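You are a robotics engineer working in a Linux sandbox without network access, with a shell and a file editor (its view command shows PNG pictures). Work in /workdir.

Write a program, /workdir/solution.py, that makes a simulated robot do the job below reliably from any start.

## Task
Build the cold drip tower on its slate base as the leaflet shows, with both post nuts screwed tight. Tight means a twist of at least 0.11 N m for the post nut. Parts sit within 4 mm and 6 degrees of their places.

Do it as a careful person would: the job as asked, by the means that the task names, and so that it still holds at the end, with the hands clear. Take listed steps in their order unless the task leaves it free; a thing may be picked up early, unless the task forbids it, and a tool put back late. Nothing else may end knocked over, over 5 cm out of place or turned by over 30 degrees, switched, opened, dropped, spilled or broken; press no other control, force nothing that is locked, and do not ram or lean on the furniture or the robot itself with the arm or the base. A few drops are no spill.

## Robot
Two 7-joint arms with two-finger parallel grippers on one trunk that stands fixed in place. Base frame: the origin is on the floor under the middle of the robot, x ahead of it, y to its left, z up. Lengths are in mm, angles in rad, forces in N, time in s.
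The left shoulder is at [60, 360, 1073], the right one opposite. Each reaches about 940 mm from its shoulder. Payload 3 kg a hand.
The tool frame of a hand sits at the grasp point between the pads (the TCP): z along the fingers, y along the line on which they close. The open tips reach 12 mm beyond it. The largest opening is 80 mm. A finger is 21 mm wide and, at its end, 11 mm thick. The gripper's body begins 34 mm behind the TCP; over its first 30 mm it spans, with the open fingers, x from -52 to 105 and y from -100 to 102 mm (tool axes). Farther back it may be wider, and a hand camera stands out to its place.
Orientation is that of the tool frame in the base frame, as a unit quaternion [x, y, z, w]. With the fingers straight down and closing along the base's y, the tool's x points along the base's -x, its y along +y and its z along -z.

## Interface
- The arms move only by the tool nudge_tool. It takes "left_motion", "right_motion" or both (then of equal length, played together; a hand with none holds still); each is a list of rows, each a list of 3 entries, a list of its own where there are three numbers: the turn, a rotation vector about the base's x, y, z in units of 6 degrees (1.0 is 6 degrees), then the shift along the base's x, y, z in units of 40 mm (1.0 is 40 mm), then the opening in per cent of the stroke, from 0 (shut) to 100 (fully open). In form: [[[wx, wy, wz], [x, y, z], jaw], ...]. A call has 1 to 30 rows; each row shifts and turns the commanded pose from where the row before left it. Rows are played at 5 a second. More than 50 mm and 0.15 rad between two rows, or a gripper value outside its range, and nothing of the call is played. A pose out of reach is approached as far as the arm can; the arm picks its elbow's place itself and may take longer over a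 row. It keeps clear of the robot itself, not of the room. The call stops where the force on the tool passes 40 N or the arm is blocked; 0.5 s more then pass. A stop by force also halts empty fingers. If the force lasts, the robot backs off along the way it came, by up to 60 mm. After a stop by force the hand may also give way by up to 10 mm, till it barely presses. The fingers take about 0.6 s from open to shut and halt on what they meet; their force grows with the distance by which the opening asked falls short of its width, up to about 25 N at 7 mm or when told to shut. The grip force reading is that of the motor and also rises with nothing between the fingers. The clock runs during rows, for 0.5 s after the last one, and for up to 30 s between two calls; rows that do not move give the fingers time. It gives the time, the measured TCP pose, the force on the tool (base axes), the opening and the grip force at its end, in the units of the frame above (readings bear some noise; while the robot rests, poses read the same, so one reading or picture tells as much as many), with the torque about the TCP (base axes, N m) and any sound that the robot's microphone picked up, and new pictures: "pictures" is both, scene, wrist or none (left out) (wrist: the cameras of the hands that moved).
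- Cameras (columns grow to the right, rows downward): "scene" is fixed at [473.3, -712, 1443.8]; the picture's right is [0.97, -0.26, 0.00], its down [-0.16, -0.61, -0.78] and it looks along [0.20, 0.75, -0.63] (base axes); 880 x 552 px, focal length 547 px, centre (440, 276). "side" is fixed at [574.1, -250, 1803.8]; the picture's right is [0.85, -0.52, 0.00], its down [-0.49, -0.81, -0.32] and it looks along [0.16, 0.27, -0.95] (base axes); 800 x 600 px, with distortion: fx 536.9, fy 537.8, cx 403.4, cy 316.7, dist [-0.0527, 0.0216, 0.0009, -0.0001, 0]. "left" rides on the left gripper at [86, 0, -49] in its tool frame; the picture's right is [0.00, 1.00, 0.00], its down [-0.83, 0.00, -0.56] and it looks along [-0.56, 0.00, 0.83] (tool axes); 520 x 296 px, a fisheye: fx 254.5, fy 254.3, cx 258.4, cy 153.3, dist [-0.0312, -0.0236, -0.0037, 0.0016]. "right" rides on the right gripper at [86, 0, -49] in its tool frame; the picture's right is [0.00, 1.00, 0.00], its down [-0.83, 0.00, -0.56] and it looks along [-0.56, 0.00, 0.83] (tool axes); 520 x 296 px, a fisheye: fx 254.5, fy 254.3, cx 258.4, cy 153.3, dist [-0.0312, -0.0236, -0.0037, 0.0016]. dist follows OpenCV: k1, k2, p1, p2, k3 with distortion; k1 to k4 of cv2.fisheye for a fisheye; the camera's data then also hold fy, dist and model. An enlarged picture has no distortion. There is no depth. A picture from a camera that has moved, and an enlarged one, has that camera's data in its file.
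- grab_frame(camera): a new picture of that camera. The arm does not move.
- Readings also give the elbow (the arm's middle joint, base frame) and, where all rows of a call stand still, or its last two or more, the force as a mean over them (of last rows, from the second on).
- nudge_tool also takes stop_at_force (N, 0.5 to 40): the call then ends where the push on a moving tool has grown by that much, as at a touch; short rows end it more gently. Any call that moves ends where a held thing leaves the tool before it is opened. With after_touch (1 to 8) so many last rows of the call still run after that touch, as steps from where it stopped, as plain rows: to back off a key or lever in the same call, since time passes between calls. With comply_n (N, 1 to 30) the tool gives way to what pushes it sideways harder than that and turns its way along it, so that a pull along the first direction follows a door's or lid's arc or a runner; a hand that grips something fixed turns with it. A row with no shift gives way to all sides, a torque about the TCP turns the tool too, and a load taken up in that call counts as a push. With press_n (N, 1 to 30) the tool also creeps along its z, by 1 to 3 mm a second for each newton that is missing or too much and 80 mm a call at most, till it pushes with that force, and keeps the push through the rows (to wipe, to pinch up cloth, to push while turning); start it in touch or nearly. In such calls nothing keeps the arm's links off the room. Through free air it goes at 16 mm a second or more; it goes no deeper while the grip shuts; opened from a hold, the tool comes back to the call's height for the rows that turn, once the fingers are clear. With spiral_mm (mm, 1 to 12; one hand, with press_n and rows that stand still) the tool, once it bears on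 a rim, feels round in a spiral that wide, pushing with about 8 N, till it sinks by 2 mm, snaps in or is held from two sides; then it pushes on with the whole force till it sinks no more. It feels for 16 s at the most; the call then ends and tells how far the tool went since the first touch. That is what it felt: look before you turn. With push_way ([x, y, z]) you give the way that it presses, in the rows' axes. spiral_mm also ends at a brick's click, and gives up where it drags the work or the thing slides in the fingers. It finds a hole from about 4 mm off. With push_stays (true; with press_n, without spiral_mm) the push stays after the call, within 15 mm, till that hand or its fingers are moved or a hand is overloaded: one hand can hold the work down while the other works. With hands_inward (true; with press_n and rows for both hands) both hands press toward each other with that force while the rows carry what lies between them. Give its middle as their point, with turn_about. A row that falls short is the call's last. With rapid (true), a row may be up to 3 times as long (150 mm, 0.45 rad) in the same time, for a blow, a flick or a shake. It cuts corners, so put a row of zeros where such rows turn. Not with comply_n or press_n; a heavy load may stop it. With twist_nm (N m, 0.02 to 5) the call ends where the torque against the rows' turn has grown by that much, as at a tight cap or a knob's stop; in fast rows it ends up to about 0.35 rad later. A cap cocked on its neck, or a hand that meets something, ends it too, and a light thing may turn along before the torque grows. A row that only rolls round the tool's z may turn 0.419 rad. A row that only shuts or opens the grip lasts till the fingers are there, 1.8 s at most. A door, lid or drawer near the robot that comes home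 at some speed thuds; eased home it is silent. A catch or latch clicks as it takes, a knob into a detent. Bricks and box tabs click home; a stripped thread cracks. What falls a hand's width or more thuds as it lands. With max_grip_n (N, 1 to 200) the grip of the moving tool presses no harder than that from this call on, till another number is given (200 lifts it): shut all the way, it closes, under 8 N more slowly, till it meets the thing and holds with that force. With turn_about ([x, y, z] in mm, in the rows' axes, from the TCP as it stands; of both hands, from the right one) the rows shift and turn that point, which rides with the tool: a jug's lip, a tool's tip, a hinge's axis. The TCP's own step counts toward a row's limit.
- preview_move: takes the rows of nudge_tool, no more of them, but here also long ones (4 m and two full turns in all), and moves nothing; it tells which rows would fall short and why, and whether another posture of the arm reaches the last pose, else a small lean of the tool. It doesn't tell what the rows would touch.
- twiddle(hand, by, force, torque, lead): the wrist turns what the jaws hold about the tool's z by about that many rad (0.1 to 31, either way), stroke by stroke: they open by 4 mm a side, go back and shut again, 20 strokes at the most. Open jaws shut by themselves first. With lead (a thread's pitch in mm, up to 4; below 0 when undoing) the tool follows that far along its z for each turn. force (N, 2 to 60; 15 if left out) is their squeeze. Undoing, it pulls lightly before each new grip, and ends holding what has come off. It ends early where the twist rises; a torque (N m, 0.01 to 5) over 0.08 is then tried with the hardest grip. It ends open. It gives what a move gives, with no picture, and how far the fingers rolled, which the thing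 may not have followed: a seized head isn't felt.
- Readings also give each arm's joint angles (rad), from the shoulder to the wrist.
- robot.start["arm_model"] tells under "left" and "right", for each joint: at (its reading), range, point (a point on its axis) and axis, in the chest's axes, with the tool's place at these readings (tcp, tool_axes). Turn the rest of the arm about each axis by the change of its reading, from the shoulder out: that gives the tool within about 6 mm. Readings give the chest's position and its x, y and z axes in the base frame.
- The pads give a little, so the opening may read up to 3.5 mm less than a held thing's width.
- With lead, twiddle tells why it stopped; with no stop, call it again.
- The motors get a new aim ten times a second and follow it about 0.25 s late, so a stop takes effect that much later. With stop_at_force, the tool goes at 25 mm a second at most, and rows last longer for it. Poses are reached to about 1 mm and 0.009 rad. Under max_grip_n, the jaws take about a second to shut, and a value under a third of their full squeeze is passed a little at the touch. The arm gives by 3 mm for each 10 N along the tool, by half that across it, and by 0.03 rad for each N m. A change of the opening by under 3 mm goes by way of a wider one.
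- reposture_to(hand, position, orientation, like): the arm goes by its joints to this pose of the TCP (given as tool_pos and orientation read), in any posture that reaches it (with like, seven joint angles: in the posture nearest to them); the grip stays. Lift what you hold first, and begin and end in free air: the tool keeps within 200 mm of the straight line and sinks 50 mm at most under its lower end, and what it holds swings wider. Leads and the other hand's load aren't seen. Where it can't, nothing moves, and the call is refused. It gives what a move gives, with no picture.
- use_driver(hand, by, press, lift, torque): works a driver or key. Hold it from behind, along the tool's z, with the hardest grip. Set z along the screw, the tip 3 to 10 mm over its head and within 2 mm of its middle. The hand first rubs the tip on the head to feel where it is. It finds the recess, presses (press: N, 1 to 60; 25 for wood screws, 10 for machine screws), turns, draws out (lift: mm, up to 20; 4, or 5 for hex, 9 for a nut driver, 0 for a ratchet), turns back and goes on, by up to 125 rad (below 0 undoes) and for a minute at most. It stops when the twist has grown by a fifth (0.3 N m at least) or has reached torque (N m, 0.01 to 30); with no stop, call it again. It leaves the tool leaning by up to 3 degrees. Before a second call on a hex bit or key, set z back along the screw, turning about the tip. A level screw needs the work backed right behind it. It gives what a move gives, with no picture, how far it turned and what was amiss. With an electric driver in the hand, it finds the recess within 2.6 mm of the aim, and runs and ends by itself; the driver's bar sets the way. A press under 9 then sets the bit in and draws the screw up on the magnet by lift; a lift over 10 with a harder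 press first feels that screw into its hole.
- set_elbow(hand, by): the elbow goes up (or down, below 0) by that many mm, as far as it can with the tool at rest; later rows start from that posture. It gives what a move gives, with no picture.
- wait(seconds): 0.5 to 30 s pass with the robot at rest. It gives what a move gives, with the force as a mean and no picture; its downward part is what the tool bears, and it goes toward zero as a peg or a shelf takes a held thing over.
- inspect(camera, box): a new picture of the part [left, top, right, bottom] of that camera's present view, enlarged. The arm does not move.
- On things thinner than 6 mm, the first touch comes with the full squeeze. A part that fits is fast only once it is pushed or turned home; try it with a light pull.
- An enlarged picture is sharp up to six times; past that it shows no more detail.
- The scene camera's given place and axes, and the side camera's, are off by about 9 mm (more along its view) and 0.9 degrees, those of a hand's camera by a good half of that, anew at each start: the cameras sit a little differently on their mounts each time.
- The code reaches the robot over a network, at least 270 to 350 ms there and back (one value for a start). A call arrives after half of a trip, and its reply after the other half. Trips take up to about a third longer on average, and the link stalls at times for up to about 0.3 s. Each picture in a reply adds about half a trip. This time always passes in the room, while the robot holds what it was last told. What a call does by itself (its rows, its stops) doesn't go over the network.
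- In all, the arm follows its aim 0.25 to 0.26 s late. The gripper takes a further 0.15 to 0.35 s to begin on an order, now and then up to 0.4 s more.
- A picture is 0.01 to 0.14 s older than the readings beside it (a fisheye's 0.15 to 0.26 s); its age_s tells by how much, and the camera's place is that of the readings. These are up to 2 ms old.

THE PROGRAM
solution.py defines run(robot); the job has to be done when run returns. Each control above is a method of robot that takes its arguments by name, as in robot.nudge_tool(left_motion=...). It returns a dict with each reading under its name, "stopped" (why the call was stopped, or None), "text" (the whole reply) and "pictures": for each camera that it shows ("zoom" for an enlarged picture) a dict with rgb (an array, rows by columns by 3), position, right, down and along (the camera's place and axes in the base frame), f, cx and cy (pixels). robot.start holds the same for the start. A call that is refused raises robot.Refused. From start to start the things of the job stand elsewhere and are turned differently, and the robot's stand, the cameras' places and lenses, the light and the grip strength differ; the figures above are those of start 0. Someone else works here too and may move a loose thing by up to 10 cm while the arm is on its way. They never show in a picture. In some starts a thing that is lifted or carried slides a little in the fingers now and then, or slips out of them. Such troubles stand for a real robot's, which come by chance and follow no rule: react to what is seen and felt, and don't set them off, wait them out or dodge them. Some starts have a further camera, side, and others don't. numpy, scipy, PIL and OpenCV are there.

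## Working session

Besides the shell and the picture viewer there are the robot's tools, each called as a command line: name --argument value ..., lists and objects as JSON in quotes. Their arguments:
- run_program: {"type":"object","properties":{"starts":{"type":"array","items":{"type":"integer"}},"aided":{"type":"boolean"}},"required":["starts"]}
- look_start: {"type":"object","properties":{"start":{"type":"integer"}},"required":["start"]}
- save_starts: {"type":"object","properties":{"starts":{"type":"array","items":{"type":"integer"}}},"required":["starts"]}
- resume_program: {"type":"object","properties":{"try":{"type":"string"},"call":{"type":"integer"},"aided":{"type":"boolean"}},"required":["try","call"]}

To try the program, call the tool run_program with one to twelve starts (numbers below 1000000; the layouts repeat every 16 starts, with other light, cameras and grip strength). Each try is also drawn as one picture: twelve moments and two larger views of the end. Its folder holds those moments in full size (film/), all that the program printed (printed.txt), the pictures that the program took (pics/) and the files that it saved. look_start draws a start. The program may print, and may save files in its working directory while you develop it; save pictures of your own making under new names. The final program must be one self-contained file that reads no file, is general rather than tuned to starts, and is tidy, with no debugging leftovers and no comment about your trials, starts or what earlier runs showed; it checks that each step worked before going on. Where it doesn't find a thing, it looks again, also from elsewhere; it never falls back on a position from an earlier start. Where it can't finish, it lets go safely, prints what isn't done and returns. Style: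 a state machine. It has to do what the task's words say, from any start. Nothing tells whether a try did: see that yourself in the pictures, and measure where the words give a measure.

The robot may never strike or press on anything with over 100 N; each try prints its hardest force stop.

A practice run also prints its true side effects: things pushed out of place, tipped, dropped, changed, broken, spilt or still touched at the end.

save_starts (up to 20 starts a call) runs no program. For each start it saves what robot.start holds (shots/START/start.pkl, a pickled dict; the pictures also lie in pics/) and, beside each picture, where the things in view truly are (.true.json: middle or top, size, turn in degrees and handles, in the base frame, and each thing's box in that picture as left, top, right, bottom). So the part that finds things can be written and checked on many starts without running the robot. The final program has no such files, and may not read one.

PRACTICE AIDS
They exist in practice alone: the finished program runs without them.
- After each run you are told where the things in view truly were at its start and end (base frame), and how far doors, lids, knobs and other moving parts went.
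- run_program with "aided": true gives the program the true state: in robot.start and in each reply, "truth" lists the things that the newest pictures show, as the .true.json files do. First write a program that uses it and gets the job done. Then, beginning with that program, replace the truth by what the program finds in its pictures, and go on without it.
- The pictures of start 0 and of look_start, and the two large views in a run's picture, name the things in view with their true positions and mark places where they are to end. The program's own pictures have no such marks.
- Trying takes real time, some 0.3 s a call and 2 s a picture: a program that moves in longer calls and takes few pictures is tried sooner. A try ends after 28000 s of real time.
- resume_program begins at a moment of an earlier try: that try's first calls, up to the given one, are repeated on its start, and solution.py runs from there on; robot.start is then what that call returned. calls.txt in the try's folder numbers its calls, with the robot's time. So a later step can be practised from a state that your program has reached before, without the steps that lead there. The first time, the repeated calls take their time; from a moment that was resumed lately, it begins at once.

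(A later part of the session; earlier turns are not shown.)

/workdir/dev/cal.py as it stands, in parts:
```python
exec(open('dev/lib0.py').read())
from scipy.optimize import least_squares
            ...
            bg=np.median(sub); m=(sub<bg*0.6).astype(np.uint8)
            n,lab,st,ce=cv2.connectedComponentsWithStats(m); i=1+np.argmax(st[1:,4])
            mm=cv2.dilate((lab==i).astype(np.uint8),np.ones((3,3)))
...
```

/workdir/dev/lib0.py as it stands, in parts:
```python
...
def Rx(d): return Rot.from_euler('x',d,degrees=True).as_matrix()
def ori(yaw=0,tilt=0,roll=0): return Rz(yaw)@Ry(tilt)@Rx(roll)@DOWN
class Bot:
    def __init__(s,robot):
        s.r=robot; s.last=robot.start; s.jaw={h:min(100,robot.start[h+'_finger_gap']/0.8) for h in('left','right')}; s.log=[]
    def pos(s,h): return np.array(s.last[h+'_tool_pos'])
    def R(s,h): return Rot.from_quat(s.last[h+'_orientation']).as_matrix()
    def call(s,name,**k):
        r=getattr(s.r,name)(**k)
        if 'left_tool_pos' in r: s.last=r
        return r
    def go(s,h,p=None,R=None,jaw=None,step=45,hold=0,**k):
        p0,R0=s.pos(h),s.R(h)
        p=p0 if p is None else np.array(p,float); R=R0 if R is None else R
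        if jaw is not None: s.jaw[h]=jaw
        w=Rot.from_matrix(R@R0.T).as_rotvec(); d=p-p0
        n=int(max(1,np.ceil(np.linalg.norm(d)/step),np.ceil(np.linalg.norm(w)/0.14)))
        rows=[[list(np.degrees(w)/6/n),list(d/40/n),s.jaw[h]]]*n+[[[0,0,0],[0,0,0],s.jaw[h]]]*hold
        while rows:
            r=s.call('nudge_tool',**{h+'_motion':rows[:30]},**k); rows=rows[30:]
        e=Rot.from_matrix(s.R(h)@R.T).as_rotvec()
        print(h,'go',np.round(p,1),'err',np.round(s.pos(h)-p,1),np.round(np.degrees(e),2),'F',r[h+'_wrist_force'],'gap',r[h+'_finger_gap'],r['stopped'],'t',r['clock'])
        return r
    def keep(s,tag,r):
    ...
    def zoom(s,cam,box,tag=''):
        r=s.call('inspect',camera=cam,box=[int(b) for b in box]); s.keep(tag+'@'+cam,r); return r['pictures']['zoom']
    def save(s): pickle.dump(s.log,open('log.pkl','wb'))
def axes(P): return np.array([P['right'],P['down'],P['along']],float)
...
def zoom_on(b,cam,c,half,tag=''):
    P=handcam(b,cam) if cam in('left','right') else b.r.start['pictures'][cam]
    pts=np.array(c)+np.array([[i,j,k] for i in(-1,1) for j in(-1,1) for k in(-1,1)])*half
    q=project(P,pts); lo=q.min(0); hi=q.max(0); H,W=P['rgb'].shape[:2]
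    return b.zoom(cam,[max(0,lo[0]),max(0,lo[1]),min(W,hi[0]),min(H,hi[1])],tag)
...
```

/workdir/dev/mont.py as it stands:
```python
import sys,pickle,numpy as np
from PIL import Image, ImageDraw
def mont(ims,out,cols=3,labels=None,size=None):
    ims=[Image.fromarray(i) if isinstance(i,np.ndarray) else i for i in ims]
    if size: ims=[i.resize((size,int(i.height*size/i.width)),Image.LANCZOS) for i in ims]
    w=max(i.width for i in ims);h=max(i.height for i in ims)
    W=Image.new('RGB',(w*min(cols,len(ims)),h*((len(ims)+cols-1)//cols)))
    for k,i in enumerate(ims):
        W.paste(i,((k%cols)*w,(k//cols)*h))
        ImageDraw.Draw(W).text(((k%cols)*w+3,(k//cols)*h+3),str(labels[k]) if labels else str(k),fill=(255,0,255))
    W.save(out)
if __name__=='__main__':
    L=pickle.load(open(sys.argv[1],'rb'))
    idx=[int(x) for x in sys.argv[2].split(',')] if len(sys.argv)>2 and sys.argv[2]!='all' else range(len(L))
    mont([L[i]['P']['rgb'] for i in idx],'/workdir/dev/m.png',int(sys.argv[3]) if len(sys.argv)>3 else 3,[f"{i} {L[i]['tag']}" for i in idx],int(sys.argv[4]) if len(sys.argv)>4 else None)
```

```bash
cd /workdir && sed -i 's/n,lab,st,ce=cv2.connectedComponentsWithStats(m); i=/n,lab,st,ce=cv2.connectedComponentsWithStats(m)\n            if n<2: continue\n            i=/' dev/cal.py && python3 dev/cal.py
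```

```text
[ 86.3  -0.7 -49.8] [-0.5608 -0.0021  0.828 ] [-0.0012  1.      0.0019]
[ 86.24  -0.37 -49.73] [-5.605e-01 -1.000e-04  8.281e-01] [-0.0018  1.     -0.0011]
[ 85.44  -0.32 -50.06] [-0.5618 -0.0014  0.8273] [-9.000e-04  9.999e-01  1.100e-03]
[ 85.5   -0.23 -49.5 ] [-0.5608 -0.0026  0.8279] [-0.0025  1.      0.0014]
[ 86.45  -0.3  -49.39] [-5.617e-01  7.000e-04  8.274e-01] [-0.0015  1.     -0.002 ]
[ 86.12  -0.62 -49.52] [-5.601e-01  7.000e-04  8.285e-01] [-1.0e-04  1.0e+00 -1.1e-03]
[ 85.23  -0.32 -49.37] [-0.559  -0.0028  0.8291] [-2.0e-04  1.0e+00  3.2e-03]
right [-1.64 -8.   -3.11] [-0.05  0.1   0.71] [664.57 -63.39 778.25 667.07  82.79 778.82]
[-0.19  0.42 -0.24  0.44  0.7   0.07 -0.3   0.16  0.1  -0.67  0.04 -0.52
  0.13  0.09 -0.14  0.11  0.8  -0.23 -0.77 -0.23  0.08  0.28 -0.09  0.18
 -0.13 -0.11]
sd [0.21  0.268 0.741 0.001 0.001 0.004 0.295 0.218 0.233 0.314 0.249 0.198]
[ 86.   -0.5 -50. ] [-0.5607 -0.0018  0.828 ] [-0.001   1.      0.0016]
[ 86.53  -0.54 -49.38] [-5.606e-01  5.000e-04  8.281e-01] [-0.0011  1.0001 -0.0014]
[ 85.12  -0.5  -50.13] [-0.5618 -0.0021  0.8273] [-7.0e-04  1.0e+00  2.2e-03]
[ 86.1   -0.67 -49.49] [-0.5618 -0.0023  0.8272] [-0.0016  1.      0.0018]
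[ 8.563e+01 -1.000e-02 -4.942e+01] [-0.5647 -0.0009  0.8253] [-5.e-04  1.e+00  8.e-04]
[ 86.1   -0.47 -50.  ] [-0.5606 -0.0029  0.8281] [-0.0016  1.      0.0023]
[ 85.32  -0.66 -49.64] [-5.605e-01 -8.000e-04  8.281e-01] [1.0e-04 1.0e+00 1.1e-03]
left [-2.57 -2.11 -1.35] [-0.    1.17 -3.24] [669.81 -65.89 779.95 662.27  82.05 775.74]
[ 0.55  0.27 -0.09  0.42  0.33 -0.87 -0.34 -0.79  0.27  0.02  0.76  0.16
 -0.01 -0.07 -0.19  0.1  -0.14  0.41 -1.8  -0.51 -0.16  0.28  0.15  0.32
  0.61  0.    0.06  0.26]
sd [0.195 0.296 0.708 0.001 0.001 0.004 0.281 0.231 0.181 0.278 0.223 0.217]
```

```bash
cd /workdir && python3 - <<'EOF'
s=open('dev/lib0.py').read()
s=s.replace("s.log=[]\n","s.log=[]; s.cmd={h:(s.pos(h),s.R(h)) for h in('left','right')}; s.truth={}; s.see(robot.start)\n    def see(s,r):\n        if r.get('truth'): s.things=r['truth']\n",1)
s=s.replace("        p0,R0=s.pos(h),s.R(h)\n","        p0,R0=s.cmd[h]\n")
s=s.replace("        e=Rot.from_matrix(s.R(h)@R.T).as_rotvec()\n","        e=Rot.from_matrix(s.R(h)@R.T).as_rotvec()\n        s.cmd[h]=(p,R) if not r['stopped'] and np.linalg.norm(s.pos(h)-p)<4 and np.linalg.norm(e)<0.03 else (s.pos(h),s.R(h))\n")
s=s.replace("        if 'left_tool_pos' in r: s.last=r\n","        if 'left_tool_pos' in r: s.last=r\n        s.see(r)\n")
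s=s.replace("print(h,'go'","print(h[0],'go'")
open('dev/lib0.py','w').write(s)
EOF
cat > dev/e1.py <<'EOF'
def run(robot):
    b=Bot(robot); T=robot.start['truth']; S=robot.start['pictures']['scene']['position']
    b.go('left',[550,450,1050],ori(0)); b.go('right',[550,-450,1050],ori(0))
    def find(n,side): return [t for t in T if t['name']==n and t['centre'][1]*side>0][0]
    jobs=[('dark post','right',-1,0,28),('pale post','right',-1,0,26),('drip needle','right',-1,0,8),('blue water tank','right',-1,0,12),('tank lid','right',-1,0,4),('copper spreader','right',-1,0,0),
      ('post nut','right',-1,-25,5),('carafe funnel','left',1,0,3),('amber carafe','left',1,0,12),('brew glass','left',1,0,12),('coffee basket','left',1,60,4)]
    for n,h,side,yaw,d in jobs:
        t=find(n,side); c=np.array(t['centre']); top=t['foot_top_z'][1]; g=np.array([c[0],c[1],top-d])
        if n=='post nut': yaw=60
        if n=='copper spreader': yaw=90
        if n=='coffee basket': yaw=-25
        print('==',n)
        if n in('post nut',):
            continue
        b.go(h,[g[0],g[1],1060],ori(yaw),jaw=100)
        b.go(h,g+[0,0,90]); zoom_on(b,h,c,np.array(t['size'])/2+3,n)
        b.go(h,g,step=25); b.go(h,jaw=0,hold=4)
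        b.go(h,[g[0],g[1],1060])
        show=np.array([560,-200 if h=='right' else -80,1130.]); v=show-S; el=np.degrees(np.arctan2(-v[2],np.hypot(v[0],v[1])))
        for extra in(0,25):
            R=ori(0,0,-(el+extra)); b.go(h,show,R,hold=1)
            cc=show+R[:,2]*(g[2]-c[2]); zoom_on(b,'scene',cc,np.ones(3)*max(t['size'])*0.42,n)
        b.go(h,[g[0],g[1],1060],ori(yaw)); b.go(h,g+[0,0,50]); b.go(h,g+[0,0,1],step=10); b.go(h,jaw=100,hold=3); b.go(h,[g[0],g[1],1060])
        if n=='copper spreader': b.go(h,[550,-450,1050],ori(0))
        b.save()
EOF
cat dev/lib0.py dev/e1.py > solution.py
```

```text
(no output)
```

run_program --starts '[0]' --aided true

```text
start 0: the program ran to its end; ended at 274 s after 153 calls; force stops 7, the hardest at 47 N; side effects: none; picture: runs/006_start0/film.png
truly, at the start (base frame, mm): dark post middle [825.0, 335.0, 831.0], turned -90.0 degrees; pale post middle [745.0, 335.0, 819.0], turned -90.0 degrees; tower shelf middle [825.0, 135.0, 763.0], turned -90.0 degrees; dark post middle [825.0, -315.0, 831.0], turned -90.0 degrees; pale post middle [745.0, -315.0, 819.0], turned -90.0 degrees; tower shelf middle [825.0, -115.0, 763.0], turned -90.0 degrees; amber carafe middle [588.0, 195.0, 787.0], turned 41.0 degrees; carafe funnel middle [541.0, 32.0, 756.0], turned 147.0 degrees; brew glass middle [580.0, 347.0, 783.0], turned -55.0 degrees; coffee basket middle [689.0, 366.0, 772.0], turned 171.0 degrees; copper spreader middle [665.0, -293.0, 759.0], turned 70.0 degrees; blue water tank middle [710.0, -155.0, 793.0], turned -90.0 degrees; tank lid middle [571.0, -304.0, 757.0], turned 64.0 degrees; drip needle middle [605.0, -231.0, 799.0], turned -90.0 degrees; post nut middle [870.0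, 404.0, 750.0], turned 98.0 degrees; post nut middle [890.0, -345.0, 758.0], turned 50.0 degrees
truly, at the end (base frame, mm): dark post middle [825.0, 335.0, 831.0], turned -90.0 degrees; pale post middle [745.0, 335.0, 819.0], turned -90.0 degrees; tower shelf middle [825.0, 135.0, 763.0], turned -90.0 degrees; dark post middle [820.0, -244.0, 771.0], turned -54.0 degrees; pale post middle [745.0, -315.0, 819.0], turned -90.0 degrees; tower shelf middle [825.0, -114.0, 763.0], turned -90.0 degrees; amber carafe middle [587.0, 195.0, 787.0], turned 42.0 degrees; carafe funnel middle [541.0, 33.0, 756.0], turned 146.0 degrees; brew glass middle [580.0, 347.0, 783.0], turned -54.0 degrees; coffee basket middle [689.0, 367.0, 772.0], turned 171.0 degrees; copper spreader middle [665.0, -293.0, 759.0], turned 70.0 degrees; blue water tank middle [710.0, -155.0, 793.0], turned -90.0 degrees; tank lid middle [571.0, -304.0, 757.0], turned 64.0 degrees; drip needle middle [606.0, -231.0, 799.0], turned -89.0 degrees; post nut middle [870.0, 404.0, 750.0], turned 98.0 degrees; post nut middle [890.0, -345.0, 758.0], turned 50.0 degrees
 err [ 0.   1.2 -0.3] [-0.57  0.   -0.11] F [0.4, -0.3, -0.2] gap 79.6 None t 222.9
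l go [580. 347. 896.] err [0.5 0.9 1.3] [-0.46  0.    0.  ] F [0.4, -0.2, 0.3] gap 79.6 None t 224.6
l go [580. 347. 806.] err [0.6 0.6 0.4] [-0.46  0.11  0.  ] F [0.8, 0.2, -0.1] gap 79.6 None t 226.7
l go [580. 347. 806.] err [0.5 0.6 0.5] [-0.46  0.    0.  ] F [0.1, -0.2, 1.1] gap 49.0 None t 229.1
l go [ 580.  347. 1060.] err [ 1.2 -0.3 -1.1] [-0.46  0.11  0.  ] F [-0.8, 0.3, -1.3] gap 49.0 None t 231.1
l go [ 560.  -80. 1130.] err [-0.6  0.4  0.6] [-0.05 -0.11  0.03] F [0.0, 0.1, -0.5] gap 49.0 None t 234.2
l go [ 560.  -80. 1130.] err [0.5 1.  0.5] [ 0.01  0.16 -0.2 ] F [-0.1, 0.1, -0.5] gap 49.0 None t 236.4
l go [ 580.  347. 1060.] err [ 1.   2.3 -0.5] [-0.46 -0.11 -0.23] F [-0.3, -0.3, -1.7] gap 49.0 None t 239.8
l go [580. 347. 856.] err [ 0.9  0.1 -0.7] [-0.34 -0.11 -0.34] F [0.0, -0.3, -0.2] gap 49.0 None t 241.7
l go [580. 347. 807.] err [ 1.9  0.1 -0.4] [-0.34 -0.11 -0.34] F [0.2, 0.6, -0.9] gap 49.0 None t 243.5
l go [580. 347. 807.] err [ 1.3  0.2 -0.4] [-0.34 -0.11 -0.34] F [0.4, 0.9, 0.3] gap 79.7 None t 245.6
l go [ 580.  347. 1060.] err [0.9 0.2 1.1] [-0.34 -0.23 -0.34] F [-0.3, 0.0, -1.3] gap 79.7 None t 247.6
== coffee basket
l go [ 689.  366. 1060.] err [0.6 0.6 1.5] [-0.42  0.21 -0.18] F [0.5, 0.8, 0.7] gap 79.7 None t 249.3
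l go [689. 366. 882.] err [ 0.4 -0.8  1.5] [-0.34  0.07  0.04] F [0.1, 0.0, 0.9] gap 79.7 None t 250.9
l go [689. 366. 792.] err [ 0.9  0.4 -0.2] [-0.34  0.07  0.04] F [-0.8, -0.5, -0.5] gap 79.7 None t 252.9
l go [689. 366. 792.] err [ 0.8  0.7 -0.4] [-0.34  0.07  0.04] F [0.5, 0.9, -0.5] gap 50.0 None t 255.1
l go [ 689.  366. 1060.] err [ 1.   0.  -0.3] [-0.31  0.19  0.04] F [-0.2, 0.2, -0.8] gap 50.0 None t 257.1
l go [ 560.  -80. 1130.] err [1.2 1.6 1.3] [-0.29  0.09 -0.14] F [0.9, 0.5, -0.2] gap 50.0 None t 260.3
l go [ 560.  -80. 1130.] err [1.6 1.7 0.4] [-0.25 -0.26 -0.  ] F [-1.0, -0.5, -1.3] gap 50.0 None t 262.6
l go [ 689.  366. 1060.] err [0.1 0.9 0.7] [-0.2   0.16 -0.18] F [0.2, 0.2, -0.7] gap 50.0 None t 266.1
l go [689. 366. 842.] err [0.7 0.  0.5] [-0.2   0.16 -0.18] F [-0.2, 0.0, -0.5] gap 50.0 None t 267.9
l go [689. 366. 793.] err [0.8 0.8 0.5] [-0.17  0.27 -0.18] F [0.9, -0.1, -0.4] gap 50.0 None t 269.7
l go [689. 366. 793.] err [0.7 0.9 0.6] [-0.17  0.27 -0.18] F [0.4, 0.5, 0.4] gap 80.0 None t 271.9
l go [ 689.  366. 1060.] err [ 0.7  0.6 -0.6] [-0.2   0.16 -0.18] F [0.3, -0.1, -1.0] gap 80.0 None t 273.9
```

```bash
cd /workdir; grep -v None runs/006_start0/printed.txt | cut -c1-260; sed -n 3,14p runs/006_start0/printed.txt; python3 dev/mont.py runs/006_start0/log.pkl 1,2,4,5,7,8,10,11,13,14,16,17,19,20,22,23,25,26,28,29 4 440
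```

```text
== dark post
r go [ 825. -315. 1060.] err [-25.7  -7.3  -0.1] [-0.11  0.11 -0.23] F [0.1, 0.6, -0.9] gap 80.2 stopped in row 7 (right hand): the arm was blocked (hand on something outside); the commanded pose is now the measured one t 7.8
r go [ 825. -315.  976.] err [-24.6  -3.5  51.5] [-0.   -0.57  0.  ] F [-0.7, 0.6, 0.2] gap 80.2 stopped in row 2 (right hand): the arm was blocked (hand on something outside); the commanded pose is now the measured one t 9.9
r go [ 825. -315. 1060.] err [ -0.7  -0.8 -75.8] [ 0.11 -0.    0.12] F [-0.1, 1.1, 0.0] gap 21.0 stopped in row 4 (right hand): the force on the tool passed its limit at 40 N (the readings are from after the stop); the commanded pose is now the measured one t 
r go [ 825. -315. 1060.] err [-25.6  10.3   5.6] [-3.32  0.23  0.69] F [-0.3, 0.9, -1.7] gap 21.0 stopped in row 7 (right hand): the arm was blocked (hand on something outside); the commanded pose is now the measured one t 25.9
r go [ 825. -315.  936.] err [-16.4   7.4  85.1] [ 0.   -0.11  0.  ] F [0.3, 0.5, -0.4] gap 21.0 stopped in row 3 (right hand): the arm was blocked; the commanded pose is now the measured one t 27.2
r go [ 825. -315.  887.] err [-24.7   6.3 109.8] [-0.    0.11 -0.  ] F [0.2, -0.2, -0.5] gap 21.0 stopped in row 4 (right hand): the arm was blocked; the commanded pose is now the measured one t 29.4
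r go [ 825. -315. 1060.] err [-27.5   4.3 -40.3] [0. 0. 0.] F [-0.5, 1.0, 1.5] gap 79.9 stopped in row 2 (right hand): the arm was blocked (hand on something outside); the commanded pose is now the measured one t 33.9
== pale post
== drip needle
== blue water tank
== tank lid
r go [ 571. -304.  762.] err [ 8.5  3.9 54.7] [ 3.55 -2.75  0.8 ] F [0.0, 0.7, 4.7] gap 79.6 stopped in row 4 (right hand): the force on the tool passed its limit at 46 N (the readings are from after the stop); the commanded pose is now the measured one t 113.
r go [ 571. -304.  812.] err [-0.7 -2.3  7.7] [-0.92  0.46 -0.23] F [-1.4, 0.6, 1.2] gap 9.6 stopped in row 6 (right hand): the force on the tool passed its limit at 40 N (the readings are from after the stop); the commanded pose is now the measured one t 129.
r go [ 571. -304.  763.] err [ 6.1  0.6 51.6] [ 3.9  -2.98  1.27] F [-0.5, 0.2, 3.7] gap 0.0 stopped in row 4 (right hand): the force on the tool passed its limit at 44 N (the readings are from after the stop); the commanded pose is now the measured one t 130.
== copper spreader
r go [ 665. -293.  770.] err [ 9.9 -0.8 77.1] [-1.13 -6.81 -0.49] F [0.0, -0.4, 1.4] gap 80.1 stopped in row 3 (right hand): the force on the tool passed its limit at 42 N (the readings are from after the stop); the commanded pose is now the measured one t 142
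r go [ 665. -293.  820.] err [ 9.2  1.5 31.1] [-0.24 -3.97 -0.08] F [-0.6, 0.4, 2.1] gap 0.1 stopped in row 6 (right hand): the force on the tool passed its limit at 40 N (the readings are from after the stop); the commanded pose is now the measured one t 160.
r go [ 665. -293.  771.] err [15.   2.  72.1] [-0.89 -6.25 -0.18] F [0.2, 1.2, 1.6] gap 0.1 stopped in row 5 (right hand): the force on the tool passed its limit at 47 N (the readings are from after the stop); the commanded pose is now the measured one t 162.3
== post nut
== carafe funnel
== amber carafe
== brew glass
== coffee basket
== dark post
r go [ 825. -315. 1060.] err [-25.7  -7.3  -0.1] [-0.11  0.11 -0.23] F [0.1, 0.6, -0.9] gap 80.2 stopped in row 7 (right hand): the arm was blocked (hand on something outside); the commanded pose is now the measured one t 7.8
r go [ 825. -315.  976.] err [-24.6  -3.5  51.5] [-0.   -0.57  0.  ] F [-0.7, 0.6, 0.2] gap 80.2 stopped in row 2 (right hand): the arm was blocked (hand on something outside); the commanded pose is now the measured one t 9.9
r go [ 825. -315.  886.] err [-0.5 -0.7 -0.2] [ 0.    0.11 -0.  ] F [0.0, -0.4, -1.1] gap 80.2 None t 13.1
r go [ 825. -315.  886.] err [-0.5 -0.8 -0.2] [0. 0. 0.] F [-0.5, 0.1, 0.2] gap 21.0 None t 15.7
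r go [ 825. -315. 1060.] err [ -0.7  -0.8 -75.8] [ 0.11 -0.    0.12] F [-0.1, 1.1, 0.0] gap 21.0 stopped in row 4 (right hand): the force on the tool passed its limit at 40 N (the readings are from after the stop); the commanded pose is now the measured one t 17.3
r go [ 560. -200. 1130.] err [ 1.  -0.1  0.4] [ 0.04 -0.11  0.03] F [-0.6, 0.7, 0.0] gap 21.0 None t 19.9
r go [ 560. -200. 1130.] err [0.6 0.4 0.1] [-0.06 -0.31 -0.09] F [-0.3, 0.4, -0.4] gap 21.0 None t 22.2
r go [ 825. -315. 1060.] err [-25.6  10.3   5.6] [-3.32  0.23  0.69] F [-0.3, 0.9, -1.7] gap 21.0 stopped in row 7 (right hand): the arm was blocked (hand on something outside); the commanded pose is now the measured one t 25.9
r go [ 825. -315.  936.] err [-16.4   7.4  85.1] [ 0.   -0.11  0.  ] F [0.3, 0.5, -0.4] gap 21.0 stopped in row 3 (right hand): the arm was blocked; the commanded pose is now the measured one t 27.2
r go [ 825. -315.  887.] err [-24.7   6.3 109.8] [-0.    0.11 -0.  ] F [0.2, -0.2, -0.5] gap 21.0 stopped in row 4 (right hand): the arm was blocked; the commanded pose is now the measured one t 29.4
r go [ 800.3 -308.7  996.8] err [ 0.   0.  -0.2] [-0.    0.11 -0.  ] F [-0.7, -0.1, -0.1] gap 79.9 None t 31.8
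```

View /workdir/dev/m.png

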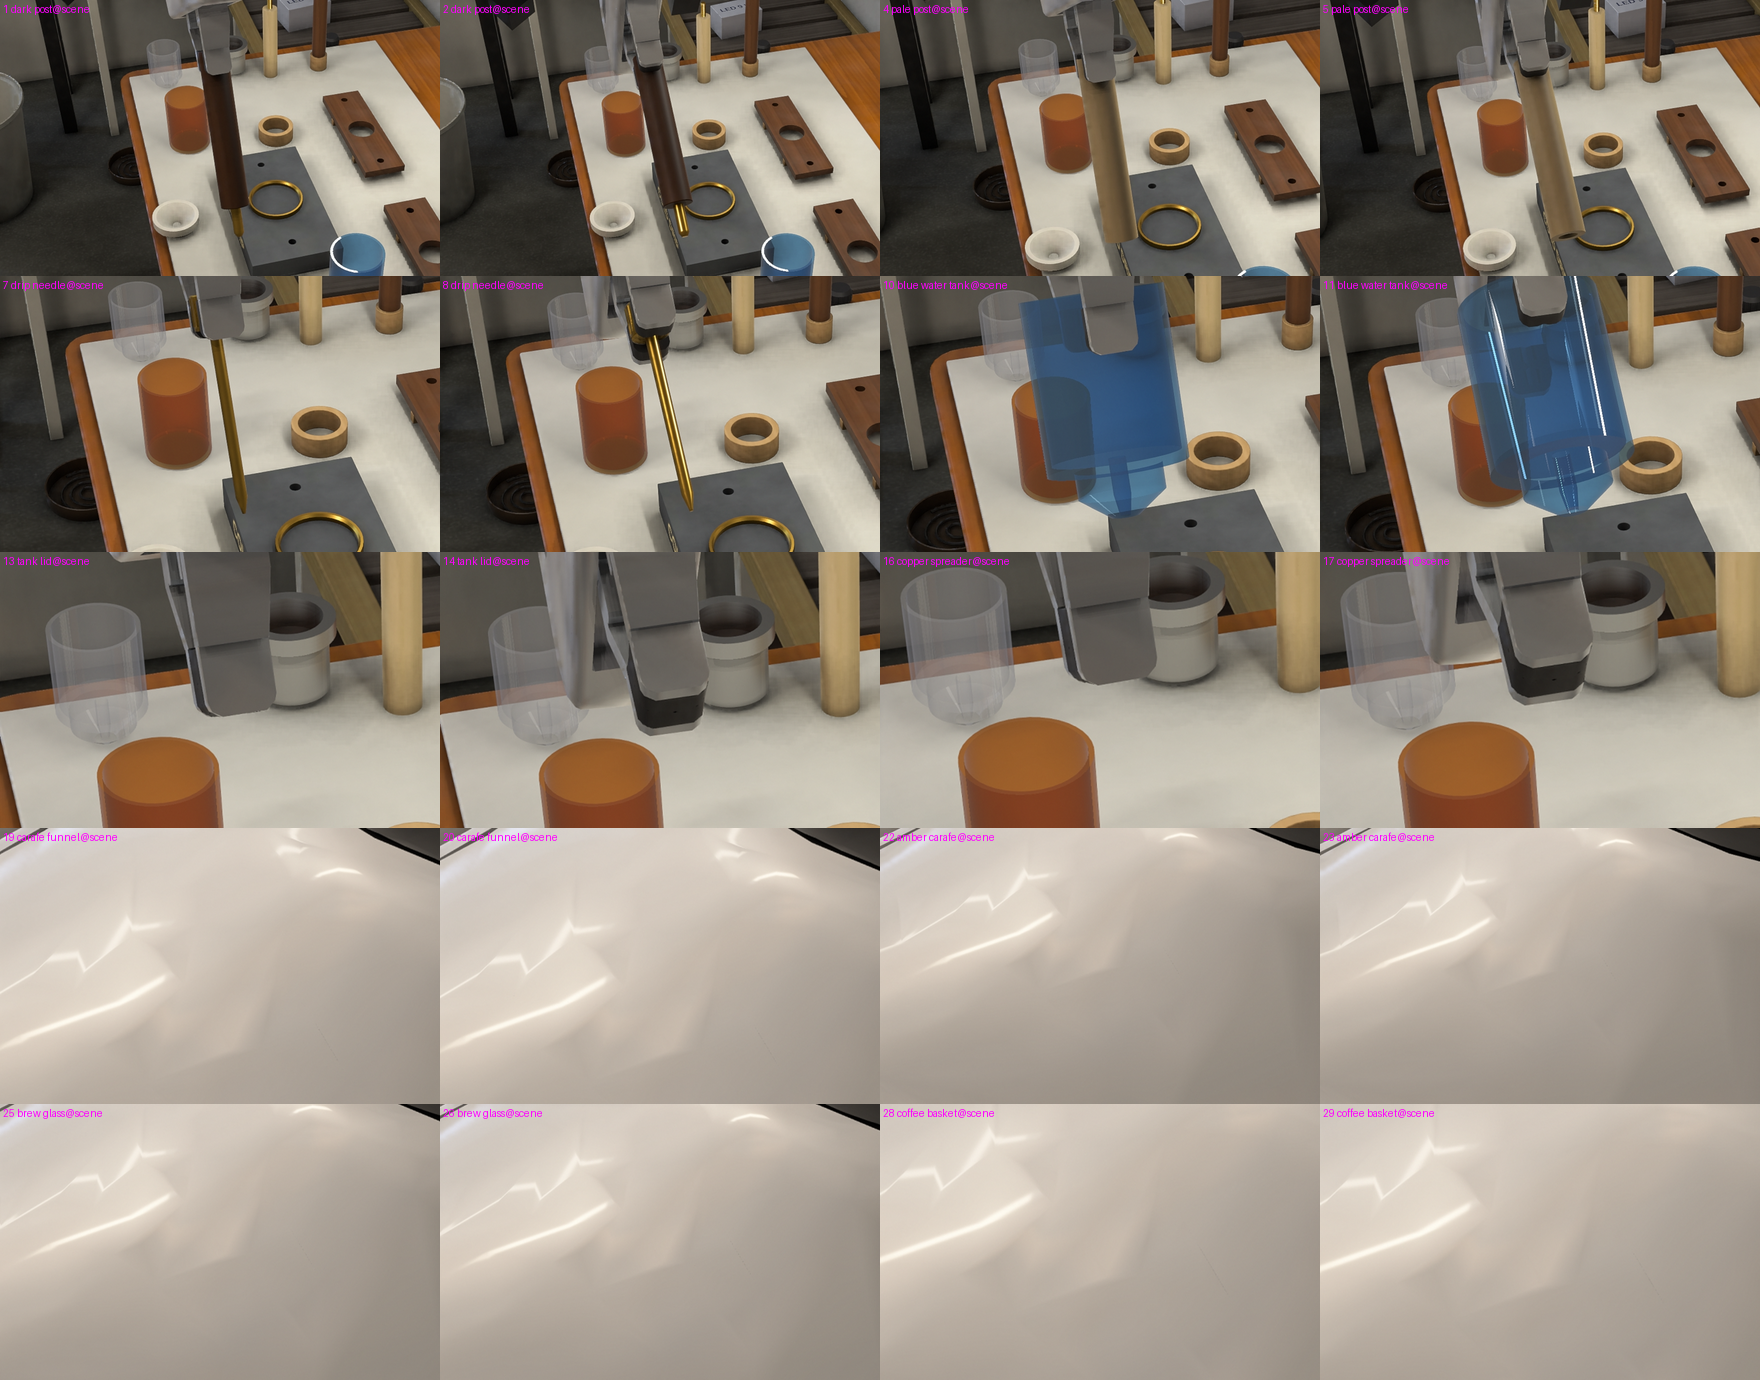

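```bash
cd /workdir && cat > dev/shelf.py <<'EOF'
exec(open('dev/lib0.py').read())
from PIL import ImageDraw
import sys; sys.path.insert(0,'dev')
from mont import mont
Y0={0:10,1:60,2:-40,3:10,4:10,5:-40,6:-90,7:10,8:-140,9:-40,10:-40,11:-90,12:60,13:-40,14:10,15:-40}
S={s:pickle.load(open(f'shots/{s}/start.pkl','rb')) for s in range(16)}
def ray(s,u,v):
    P=S[s]['pictures']['scene']; d=axes(P).T@[(u-P['cx'])/P['f'],(v-P['cy'])/P['f'],1]
    return P['position']-[0,Y0[s],0],d/np.linalg.norm(d)
def tri(obs):
    A=np.zeros((3,3));b=np.zeros(3)
    for o in obs:
        c,d=ray(*o); M=np.eye(3)-np.outer(d,d); A+=M; b+=M@c
    X=np.linalg.solve(A,b); return np.round(X),[round(np.linalg.norm(np.cross(X-ray(*o)[0],ray(*o)[1]))) for o in obs]
print('post bottom',tri([(0,845,127),(4,672,229),(10,693,138),(12,606,372),(14,757,155),(15,675,131)]))
print('leaf BL',tri([(0,571,224),(1,273,333),(3,216,374),(7,203,381),(9,212,375),(10,464,208),(4,473,236)]))
print('leaf BR',tri([(0,685,361),(3,315,237),(7,326,251),(9,317,258),(10,592,303),(4,612,316),(14,720,421),(15,617,436)]))
print('leaf TL',tri([(0,660,103),(1,187,202),(3,63,218),(9,101,224),(10,521,85),(15,613,133)]))
print('leaf TR',tri([(0,829,218),(1,321,107),(3,223,114),(7,245,121),(9,239,133),(10,669,162),(4,656,221),(15,777,279)]))
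print('mat near right',tri([(0,416,529),(5,563,533),(4,516,476),(10,433,510),(12,332,427),(14,320,533)]))
print('mat far right',tri([(0,706,454),(5,745,337),(4,633,353),(10,651,399),(12,573,525),(15,618,497)]))
print('mat near left',tri([(1,417,522),(2,545,526),(3,552,498),(7,536,484),(8,568,531),(9,496,517)]))
print('mat far left',tri([(1,212,403),(2,285,465),(3,222,483),(7,238,452),(9,198,482),(11,148,465)]))
# front lower edge, a line along y
obs=[(0,613,0),(0,838,108),(1,2,190),(1,300,65),(3,2,150),(3,230,35),(7,2,280),(7,280,55),(9,2,197),(9,300,40),(10,460,10),(10,685,125),(14,735,128),(14,680,20),(15,665,105),(15,620,30)]
A=[];b=[]
for o in obs:
    c,d=ray(*o); n=np.array([d[2],-d[0]]); n/=np.linalg.norm(n); A.append(n); b.append(n@c[[0,2]])
x=np.linalg.lstsq(np.array(A),b,rcond=None)[0]; print(x,np.round(np.array(A)@x-b))
EOF
python3 dev/shelf.py
```

```text
post bottom (array([ 862., -423., 1267.]), [7, 15, 19, 9, 14, 7])
leaf BL (array([1006.,  191.,  748.]), [22, 19, 15, 68, 20, 77, 80])
leaf BR (array([ 985., -239.,  763.]), [31, 21, 47, 38, 69, 86, 70, 58])
leaf TL (array([1132.,  198., 1016.]), [37, 30, 19, 20, 66, 46])
leaf TR (array([1133., -243., 1009.]), [31, 68, 15, 19, 45, 86, 65, 47])
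mat near right (array([ 528., -385.,  751.]), [3, 14, 32, 19, 12, 4])
mat far right (array([ 952., -382.,  745.]), [9, 22, 35, 20, 7, 11])
mat near left (array([528., 388., 763.]), [15, 11, 8, 8, 8, 9])
mat far left (array([932., 391., 765.]), [13, 11, 7, 3, 10, 7])
[ 815.05152472 1299.5234502 ] [  6.   4.  -5.  -6. -15. -19.   3.   1.  24. -12. -19.  -9.  -1.   3.
  12.  30.]
```

```bash
cd /workdir
python3 dev/mont.py runs/006_start0/log.pkl 3,6,9,12,15,18,21,24,27 3 480
```

```text
(no output)
```

View /workdir/dev/m.png

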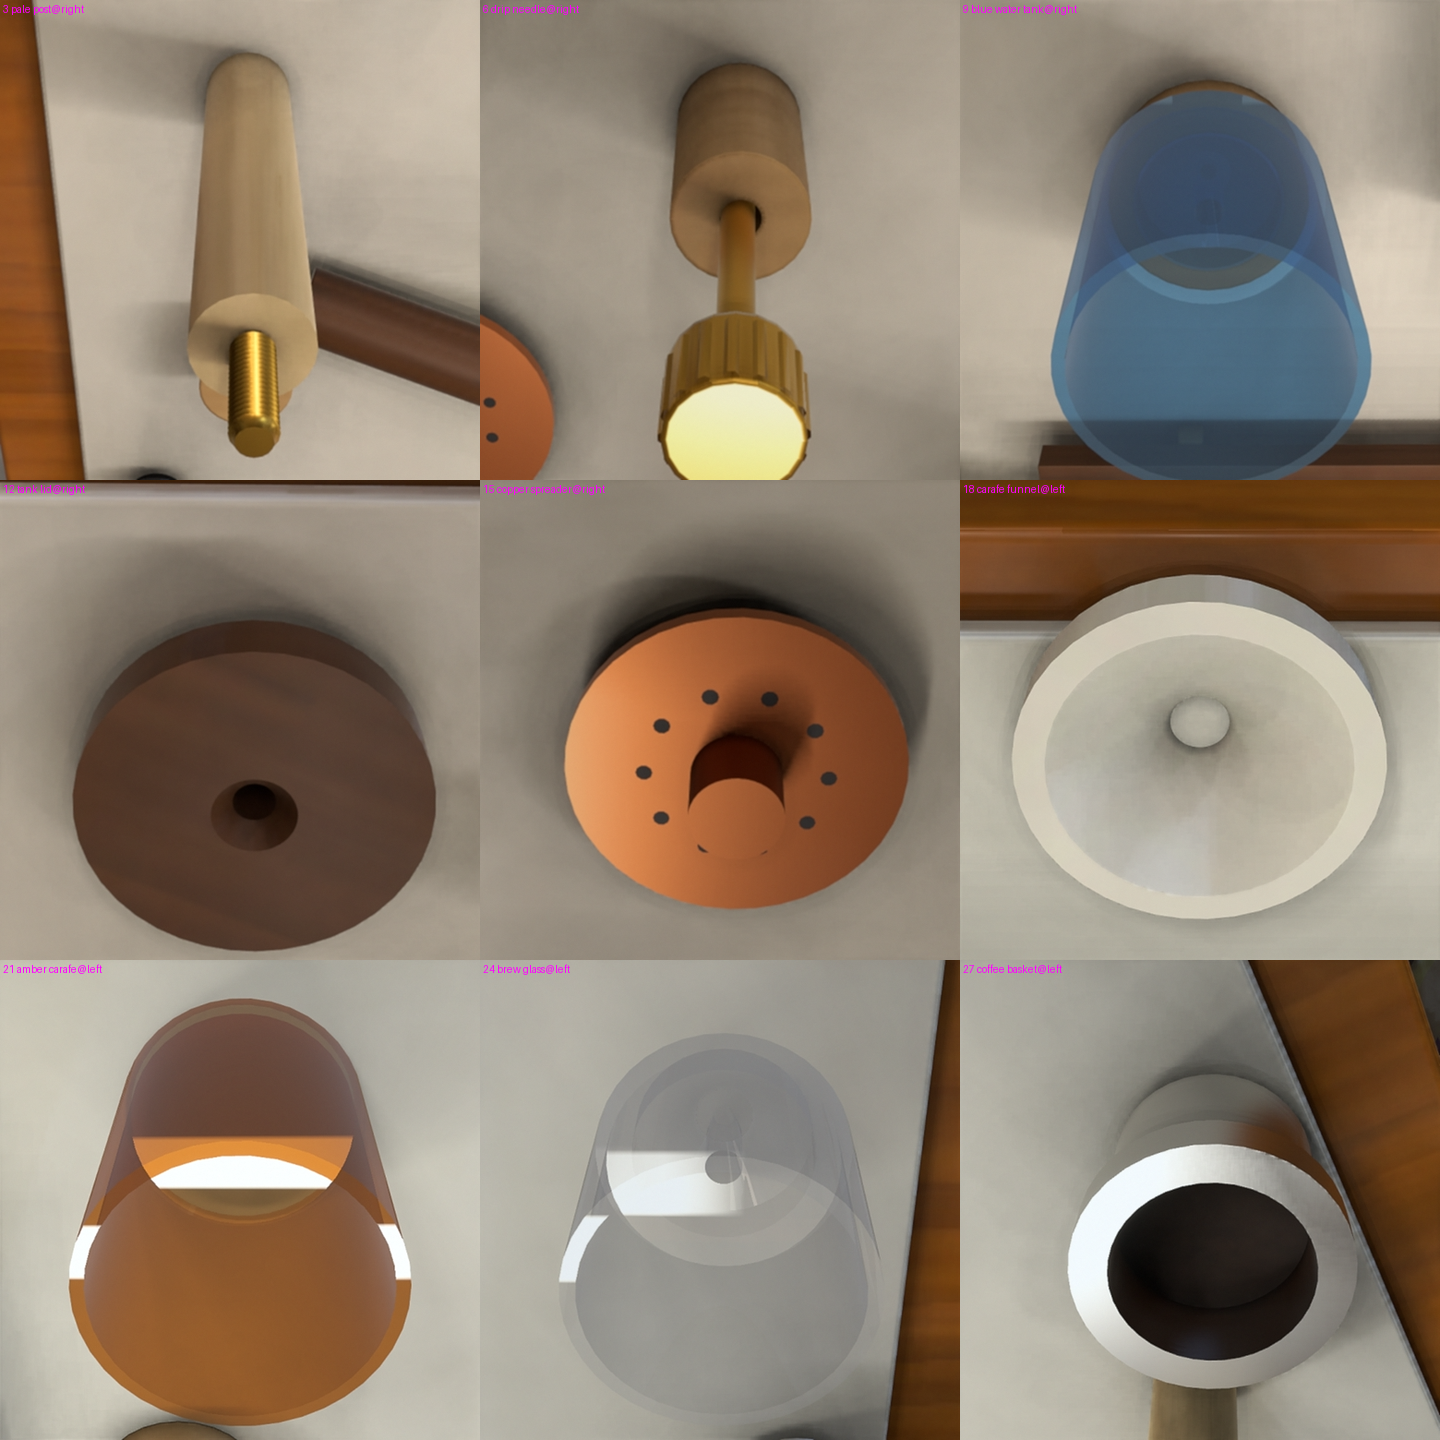

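```bash
cd /workdir && cat > dev/e1.py <<'EOF'
def run(robot):
    b=Bot(robot); T=robot.start['truth']; S=robot.start['pictures']['scene']['position']
    b.go('right',[480,-400,1050],ori(0))
    def find(n,side): return [t for t in T if t['name']==n and t['centre'][1]*side>0][0]
    jobs=[('carafe funnel','left',1,0,3),('coffee basket','left',1,-55,4),('brew glass','left',1,30,12),('tank lid','left',-1,0,3),('post nut','left',-1,-50,5),('copper spreader','right',-1,-90,-3)]
    for n,h,side,yaw,d in jobs:
        t=find(n,side); c=np.array(t['centre']); top=t['foot_top_z'][1]; g=np.array([c[0],c[1],top-d])
        print('==',n)
        if h=='right': b.go('left',[420,650,900],ori(0))
        b.go(h,[g[0],g[1],980],ori(yaw),jaw=100)
        b.go(h,g+[0,0,40]); b.go(h,g,step=25); b.go(h,jaw=0,hold=4)
        b.go(h,[g[0],g[1],980]); zoom_on(b,h,c+[0,0,980-g[2]],np.array(t['size'])/2+5,n)
        show=np.array([600,300 if h=='left' else 100,1100.]); v=show-S; el=np.degrees(np.arctan2(-v[2],np.hypot(v[0],v[1])))
        for extra in(0,25):
            R=ori(0,0,(el+extra)); b.go(h,show,R,hold=1)
            cc=show+R[:,2]*(g[2]-c[2]); zoom_on(b,'scene',cc,np.ones(3)*max(max(t['size']),40)*0.6,n)
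        b.go(h,[g[0],g[1],980],ori(yaw)); b.go(h,g+[0,0,30]); b.go(h,g+[0,0,1],step=10); b.go(h,jaw=100,hold=3); b.go(h,[g[0],g[1],980])
        b.save()
    for yaw in(0,90,180):
        p=np.array([600,50,1050.]); R=Rx(20)@ori(yaw); b.go('right',p,R); zoom_on(b,'scene',p-R[:,2]*110,np.array([120,50,120]),'hand')
    b.go('right',[600,0,1100],Rx(-62)@ori(0)); zoom_on(b,'scene',[600,0,1100],np.array([100,50,100]),'hand')
    b.go('right',[600,50,1100],Rx(85)@ori(0)); zoom_on(b,'scene',[600,50,1100],np.array([100,50,100]),'hand')
    for z in(1050,1300):
        b.go('right',[600,-330,z],ori(0,-55)); b.zoom('right',[0,0,520,296],'room')
    b.save()
EOF
cat dev/lib0.py dev/e1.py > solution.py
```

```text
(no output)
```

run_program --starts '[3]' --aided true

```text
start 3: the program ran to its end; ended at 188 s after 106 calls; force stops 5, the hardest at 44 N; side effects: none; picture: runs/007_start3/film.png
truly, at the start (base frame, mm): dark post middle [825.0, 335.0, 831.0], turned -90.0 degrees; pale post middle [745.0, 335.0, 819.0], turned -90.0 degrees; tower shelf middle [825.0, 135.0, 763.0], turned -90.0 degrees; dark post middle [825.0, -315.0, 831.0], turned -90.0 degrees; pale post middle [745.0, -315.0, 819.0], turned -90.0 degrees; tower shelf middle [825.0, -115.0, 763.0], turned -90.0 degrees; amber carafe middle [635.0, 187.0, 787.0], turned 169.0 degrees; carafe funnel middle [574.0, 362.0, 756.0], turned -73.0 degrees; brew glass middle [710.0, 175.0, 783.0], turned -90.0 degrees; coffee basket middle [674.0, 275.0, 772.0], turned -180.0 degrees; copper spreader middle [746.0, -234.0, 759.0], turned 81.0 degrees; blue water tank middle [897.0, -307.0, 793.0], turned 94.0 degrees; tank lid middle [564.0, -45.0, 757.0], turned 91.0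 degrees; drip needle middle [605.0, -231.0, 799.0], turned -90.0 degrees; post nut middle [668.0, 375.0, 758.0], turned 110.0 degrees; post nut middle [537.0, -163.0, 758.0], turned 178.0 degrees
truly, at the end (base frame, mm): dark post middle [825.0, 335.0, 831.0], turned -90.0 degrees; pale post middle [745.0, 335.0, 819.0], turned -89.0 degrees; tower shelf middle [825.0, 135.0, 763.0], turned -90.0 degrees; dark post middle [825.0, -315.0, 831.0], turned -90.0 degrees; pale post middle [745.0, -315.0, 819.0], turned -90.0 degrees; tower shelf middle [825.0, -115.0, 763.0], turned -90.0 degrees; amber carafe middle [635.0, 187.0, 787.0], turned 169.0 degrees; carafe funnel middle [573.0, 363.0, 756.0], turned -73.0 degrees; brew glass middle [711.0, 175.0, 783.0], turned -90.0 degrees; coffee basket middle [674.0, 275.0, 772.0], turned -180.0 degrees; copper spreader middle [746.0, -239.0, 759.0], turned 80.0 degrees; blue water tank middle [897.0, -307.0, 793.0], turned 94.0 degrees; tank lid middle [562.0, -44.0, 757.0], turned 91.0 degrees; drip needle middle [605.0, -231.0, 799.0], turned -90.0 degrees; post nut middle [668.0, 375.0, 758.0], turned 110.0 degrees; post nut middle [536.0, -164.0, 758.0], turned 179.0 degrees
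2, 0.2] gap 25.8 None t 120.5
l go [ 537. -163.  764.] err [-0.9 -1.5  0.8] [0.1  0.21 0.15] F [0.3, -0.1, -0.7] gap 25.8 None t 121.9
l go [ 537. -163.  764.] err [-0.8 -1.4  1. ] [0.1  0.21 0.15] F [0.1, -0.4, 0.0] gap 79.9 None t 124.2
l go [ 537. -163.  980.] err [ 0.7 -2.7  1.9] [-0.06  0.15  0.15] F [0.6, -0.3, -0.1] gap 79.9 None t 126.0
== copper spreader
l go [420. 650. 900.] err [-1.9 -4.1  3.8] [ 0.11  0.11 -0.23] F [0.9, 0.2, -0.3] gap 79.9 None t 130.8
r go [ 746. -234.  980.] err [ 0.7  0.8 -0.5] [-0.24 -0.08 -0.16] F [-0.7, -0.6, 0.2] gap 80.1 None t 134.1
r go [ 746. -234.  813.] err [0.2 0.6 3. ] [-0.24 -0.24  0.16] F [-1.0, 0.6, 0.1] gap 80.1 None t 135.7
r go [ 746. -234.  773.] err [-1.1  1.3  1. ] [-0.24 -0.24  0.16] F [-0.2, 1.1, -0.2] gap 80.1 None t 137.1
r go [ 746. -234.  773.] err [-1.2  1.5  1. ] [-0.24 -0.24  0.16] F [0.7, 0.3, 0.7] gap 12.3 None t 139.7
r go [ 746. -234.  980.] err [4.  1.9 0.6] [-0.24  0.08  0.16] F [0.1, 0.4, -0.9] gap 12.3 None t 141.5
r go [ 600.  100. 1100.] err [-2.   2.5 -2.5] [ 0.2   0.13 -0.09] F [-0.2, 0.7, -0.3] gap 12.3 None t 145.3
r go [ 600.  100. 1100.] err [-1.7 -2.5  0.3] [-0.24  0.    0.  ] F [-0.4, 0.3, -0.7] gap 12.3 None t 147.6
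r go [ 746. -234.  980.] err [-4.5 -0.5  1.5] [-0.08 -0.08 -0.08] F [-0.5, -0.4, -1.0] gap 12.3 None t 151.7
r go [ 746. -234.  803.] err [-0.9 -3.7  0.8] [-0.08 -0.24 -0.08] F [0.1, 0.6, 0.9] gap 12.3 None t 153.3
r go [ 746. -234.  774.] err [-0.2 -3.7  0.5] [-0.   -0.   -0.08] F [-0.2, -0.2, -0.9] gap 12.3 None t 154.7
r go [ 746. -234.  774.] err [-0.3 -3.8  0.2] [-0.   -0.   -0.08] F [-0.9, 0.1, 0.1] gap 79.9 None t 156.9
r go [ 746. -234.  980.] err [ 1.4  1.  -0.9] [-0.   -0.   -0.08] F [0.3, -0.5, -0.9] gap 79.9 None t 158.7
r go [ 600.   50. 1050.] err [ 3.4 -1.9  1.2] [-0.08 -0.04  0.23] F [1.0, -0.6, 1.0] gap 79.9 None t 161.9
r go [ 600.   50. 1050.] err [-1.9  0.8 -0.7] [-0.13 -0.01  0.08] F [-0.2, -0.6, 1.0] gap 79.9 None t 165.6
r go [ 600.   50. 1050.] err [-1.3  1.4 -1.4] [ 0.04 -0.13  0.09] F [1.4, 0.1, -0.7] gap 79.9 None t 169.4
r go [ 600.    0. 1100.] err [-2.1  0.1 -1.2] [ 0.15 -0.02 -0.26] F [0.0, 0.1, 0.6] gap 79.9 None t 175.5
r go [ 600.   50. 1100.] err [-2.4  0.1 -1. ] [0.22 0.01 0.16] F [0.2, 0.1, 0.2] gap 79.9 None t 180.7
r go [ 600. -330. 1050.] err [-3.4  0.2  0.2] [-0.05  0.08 -0.15] F [0.4, 0.1, 0.5] gap 79.9 None t 184.6
r go [ 600. -330. 1300.] err [-2.7  1.1 -0.6] [ 0.15  0.33 -0.05] F [-0.3, 0.5, -0.3] gap 79.9 None t 187.4
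```

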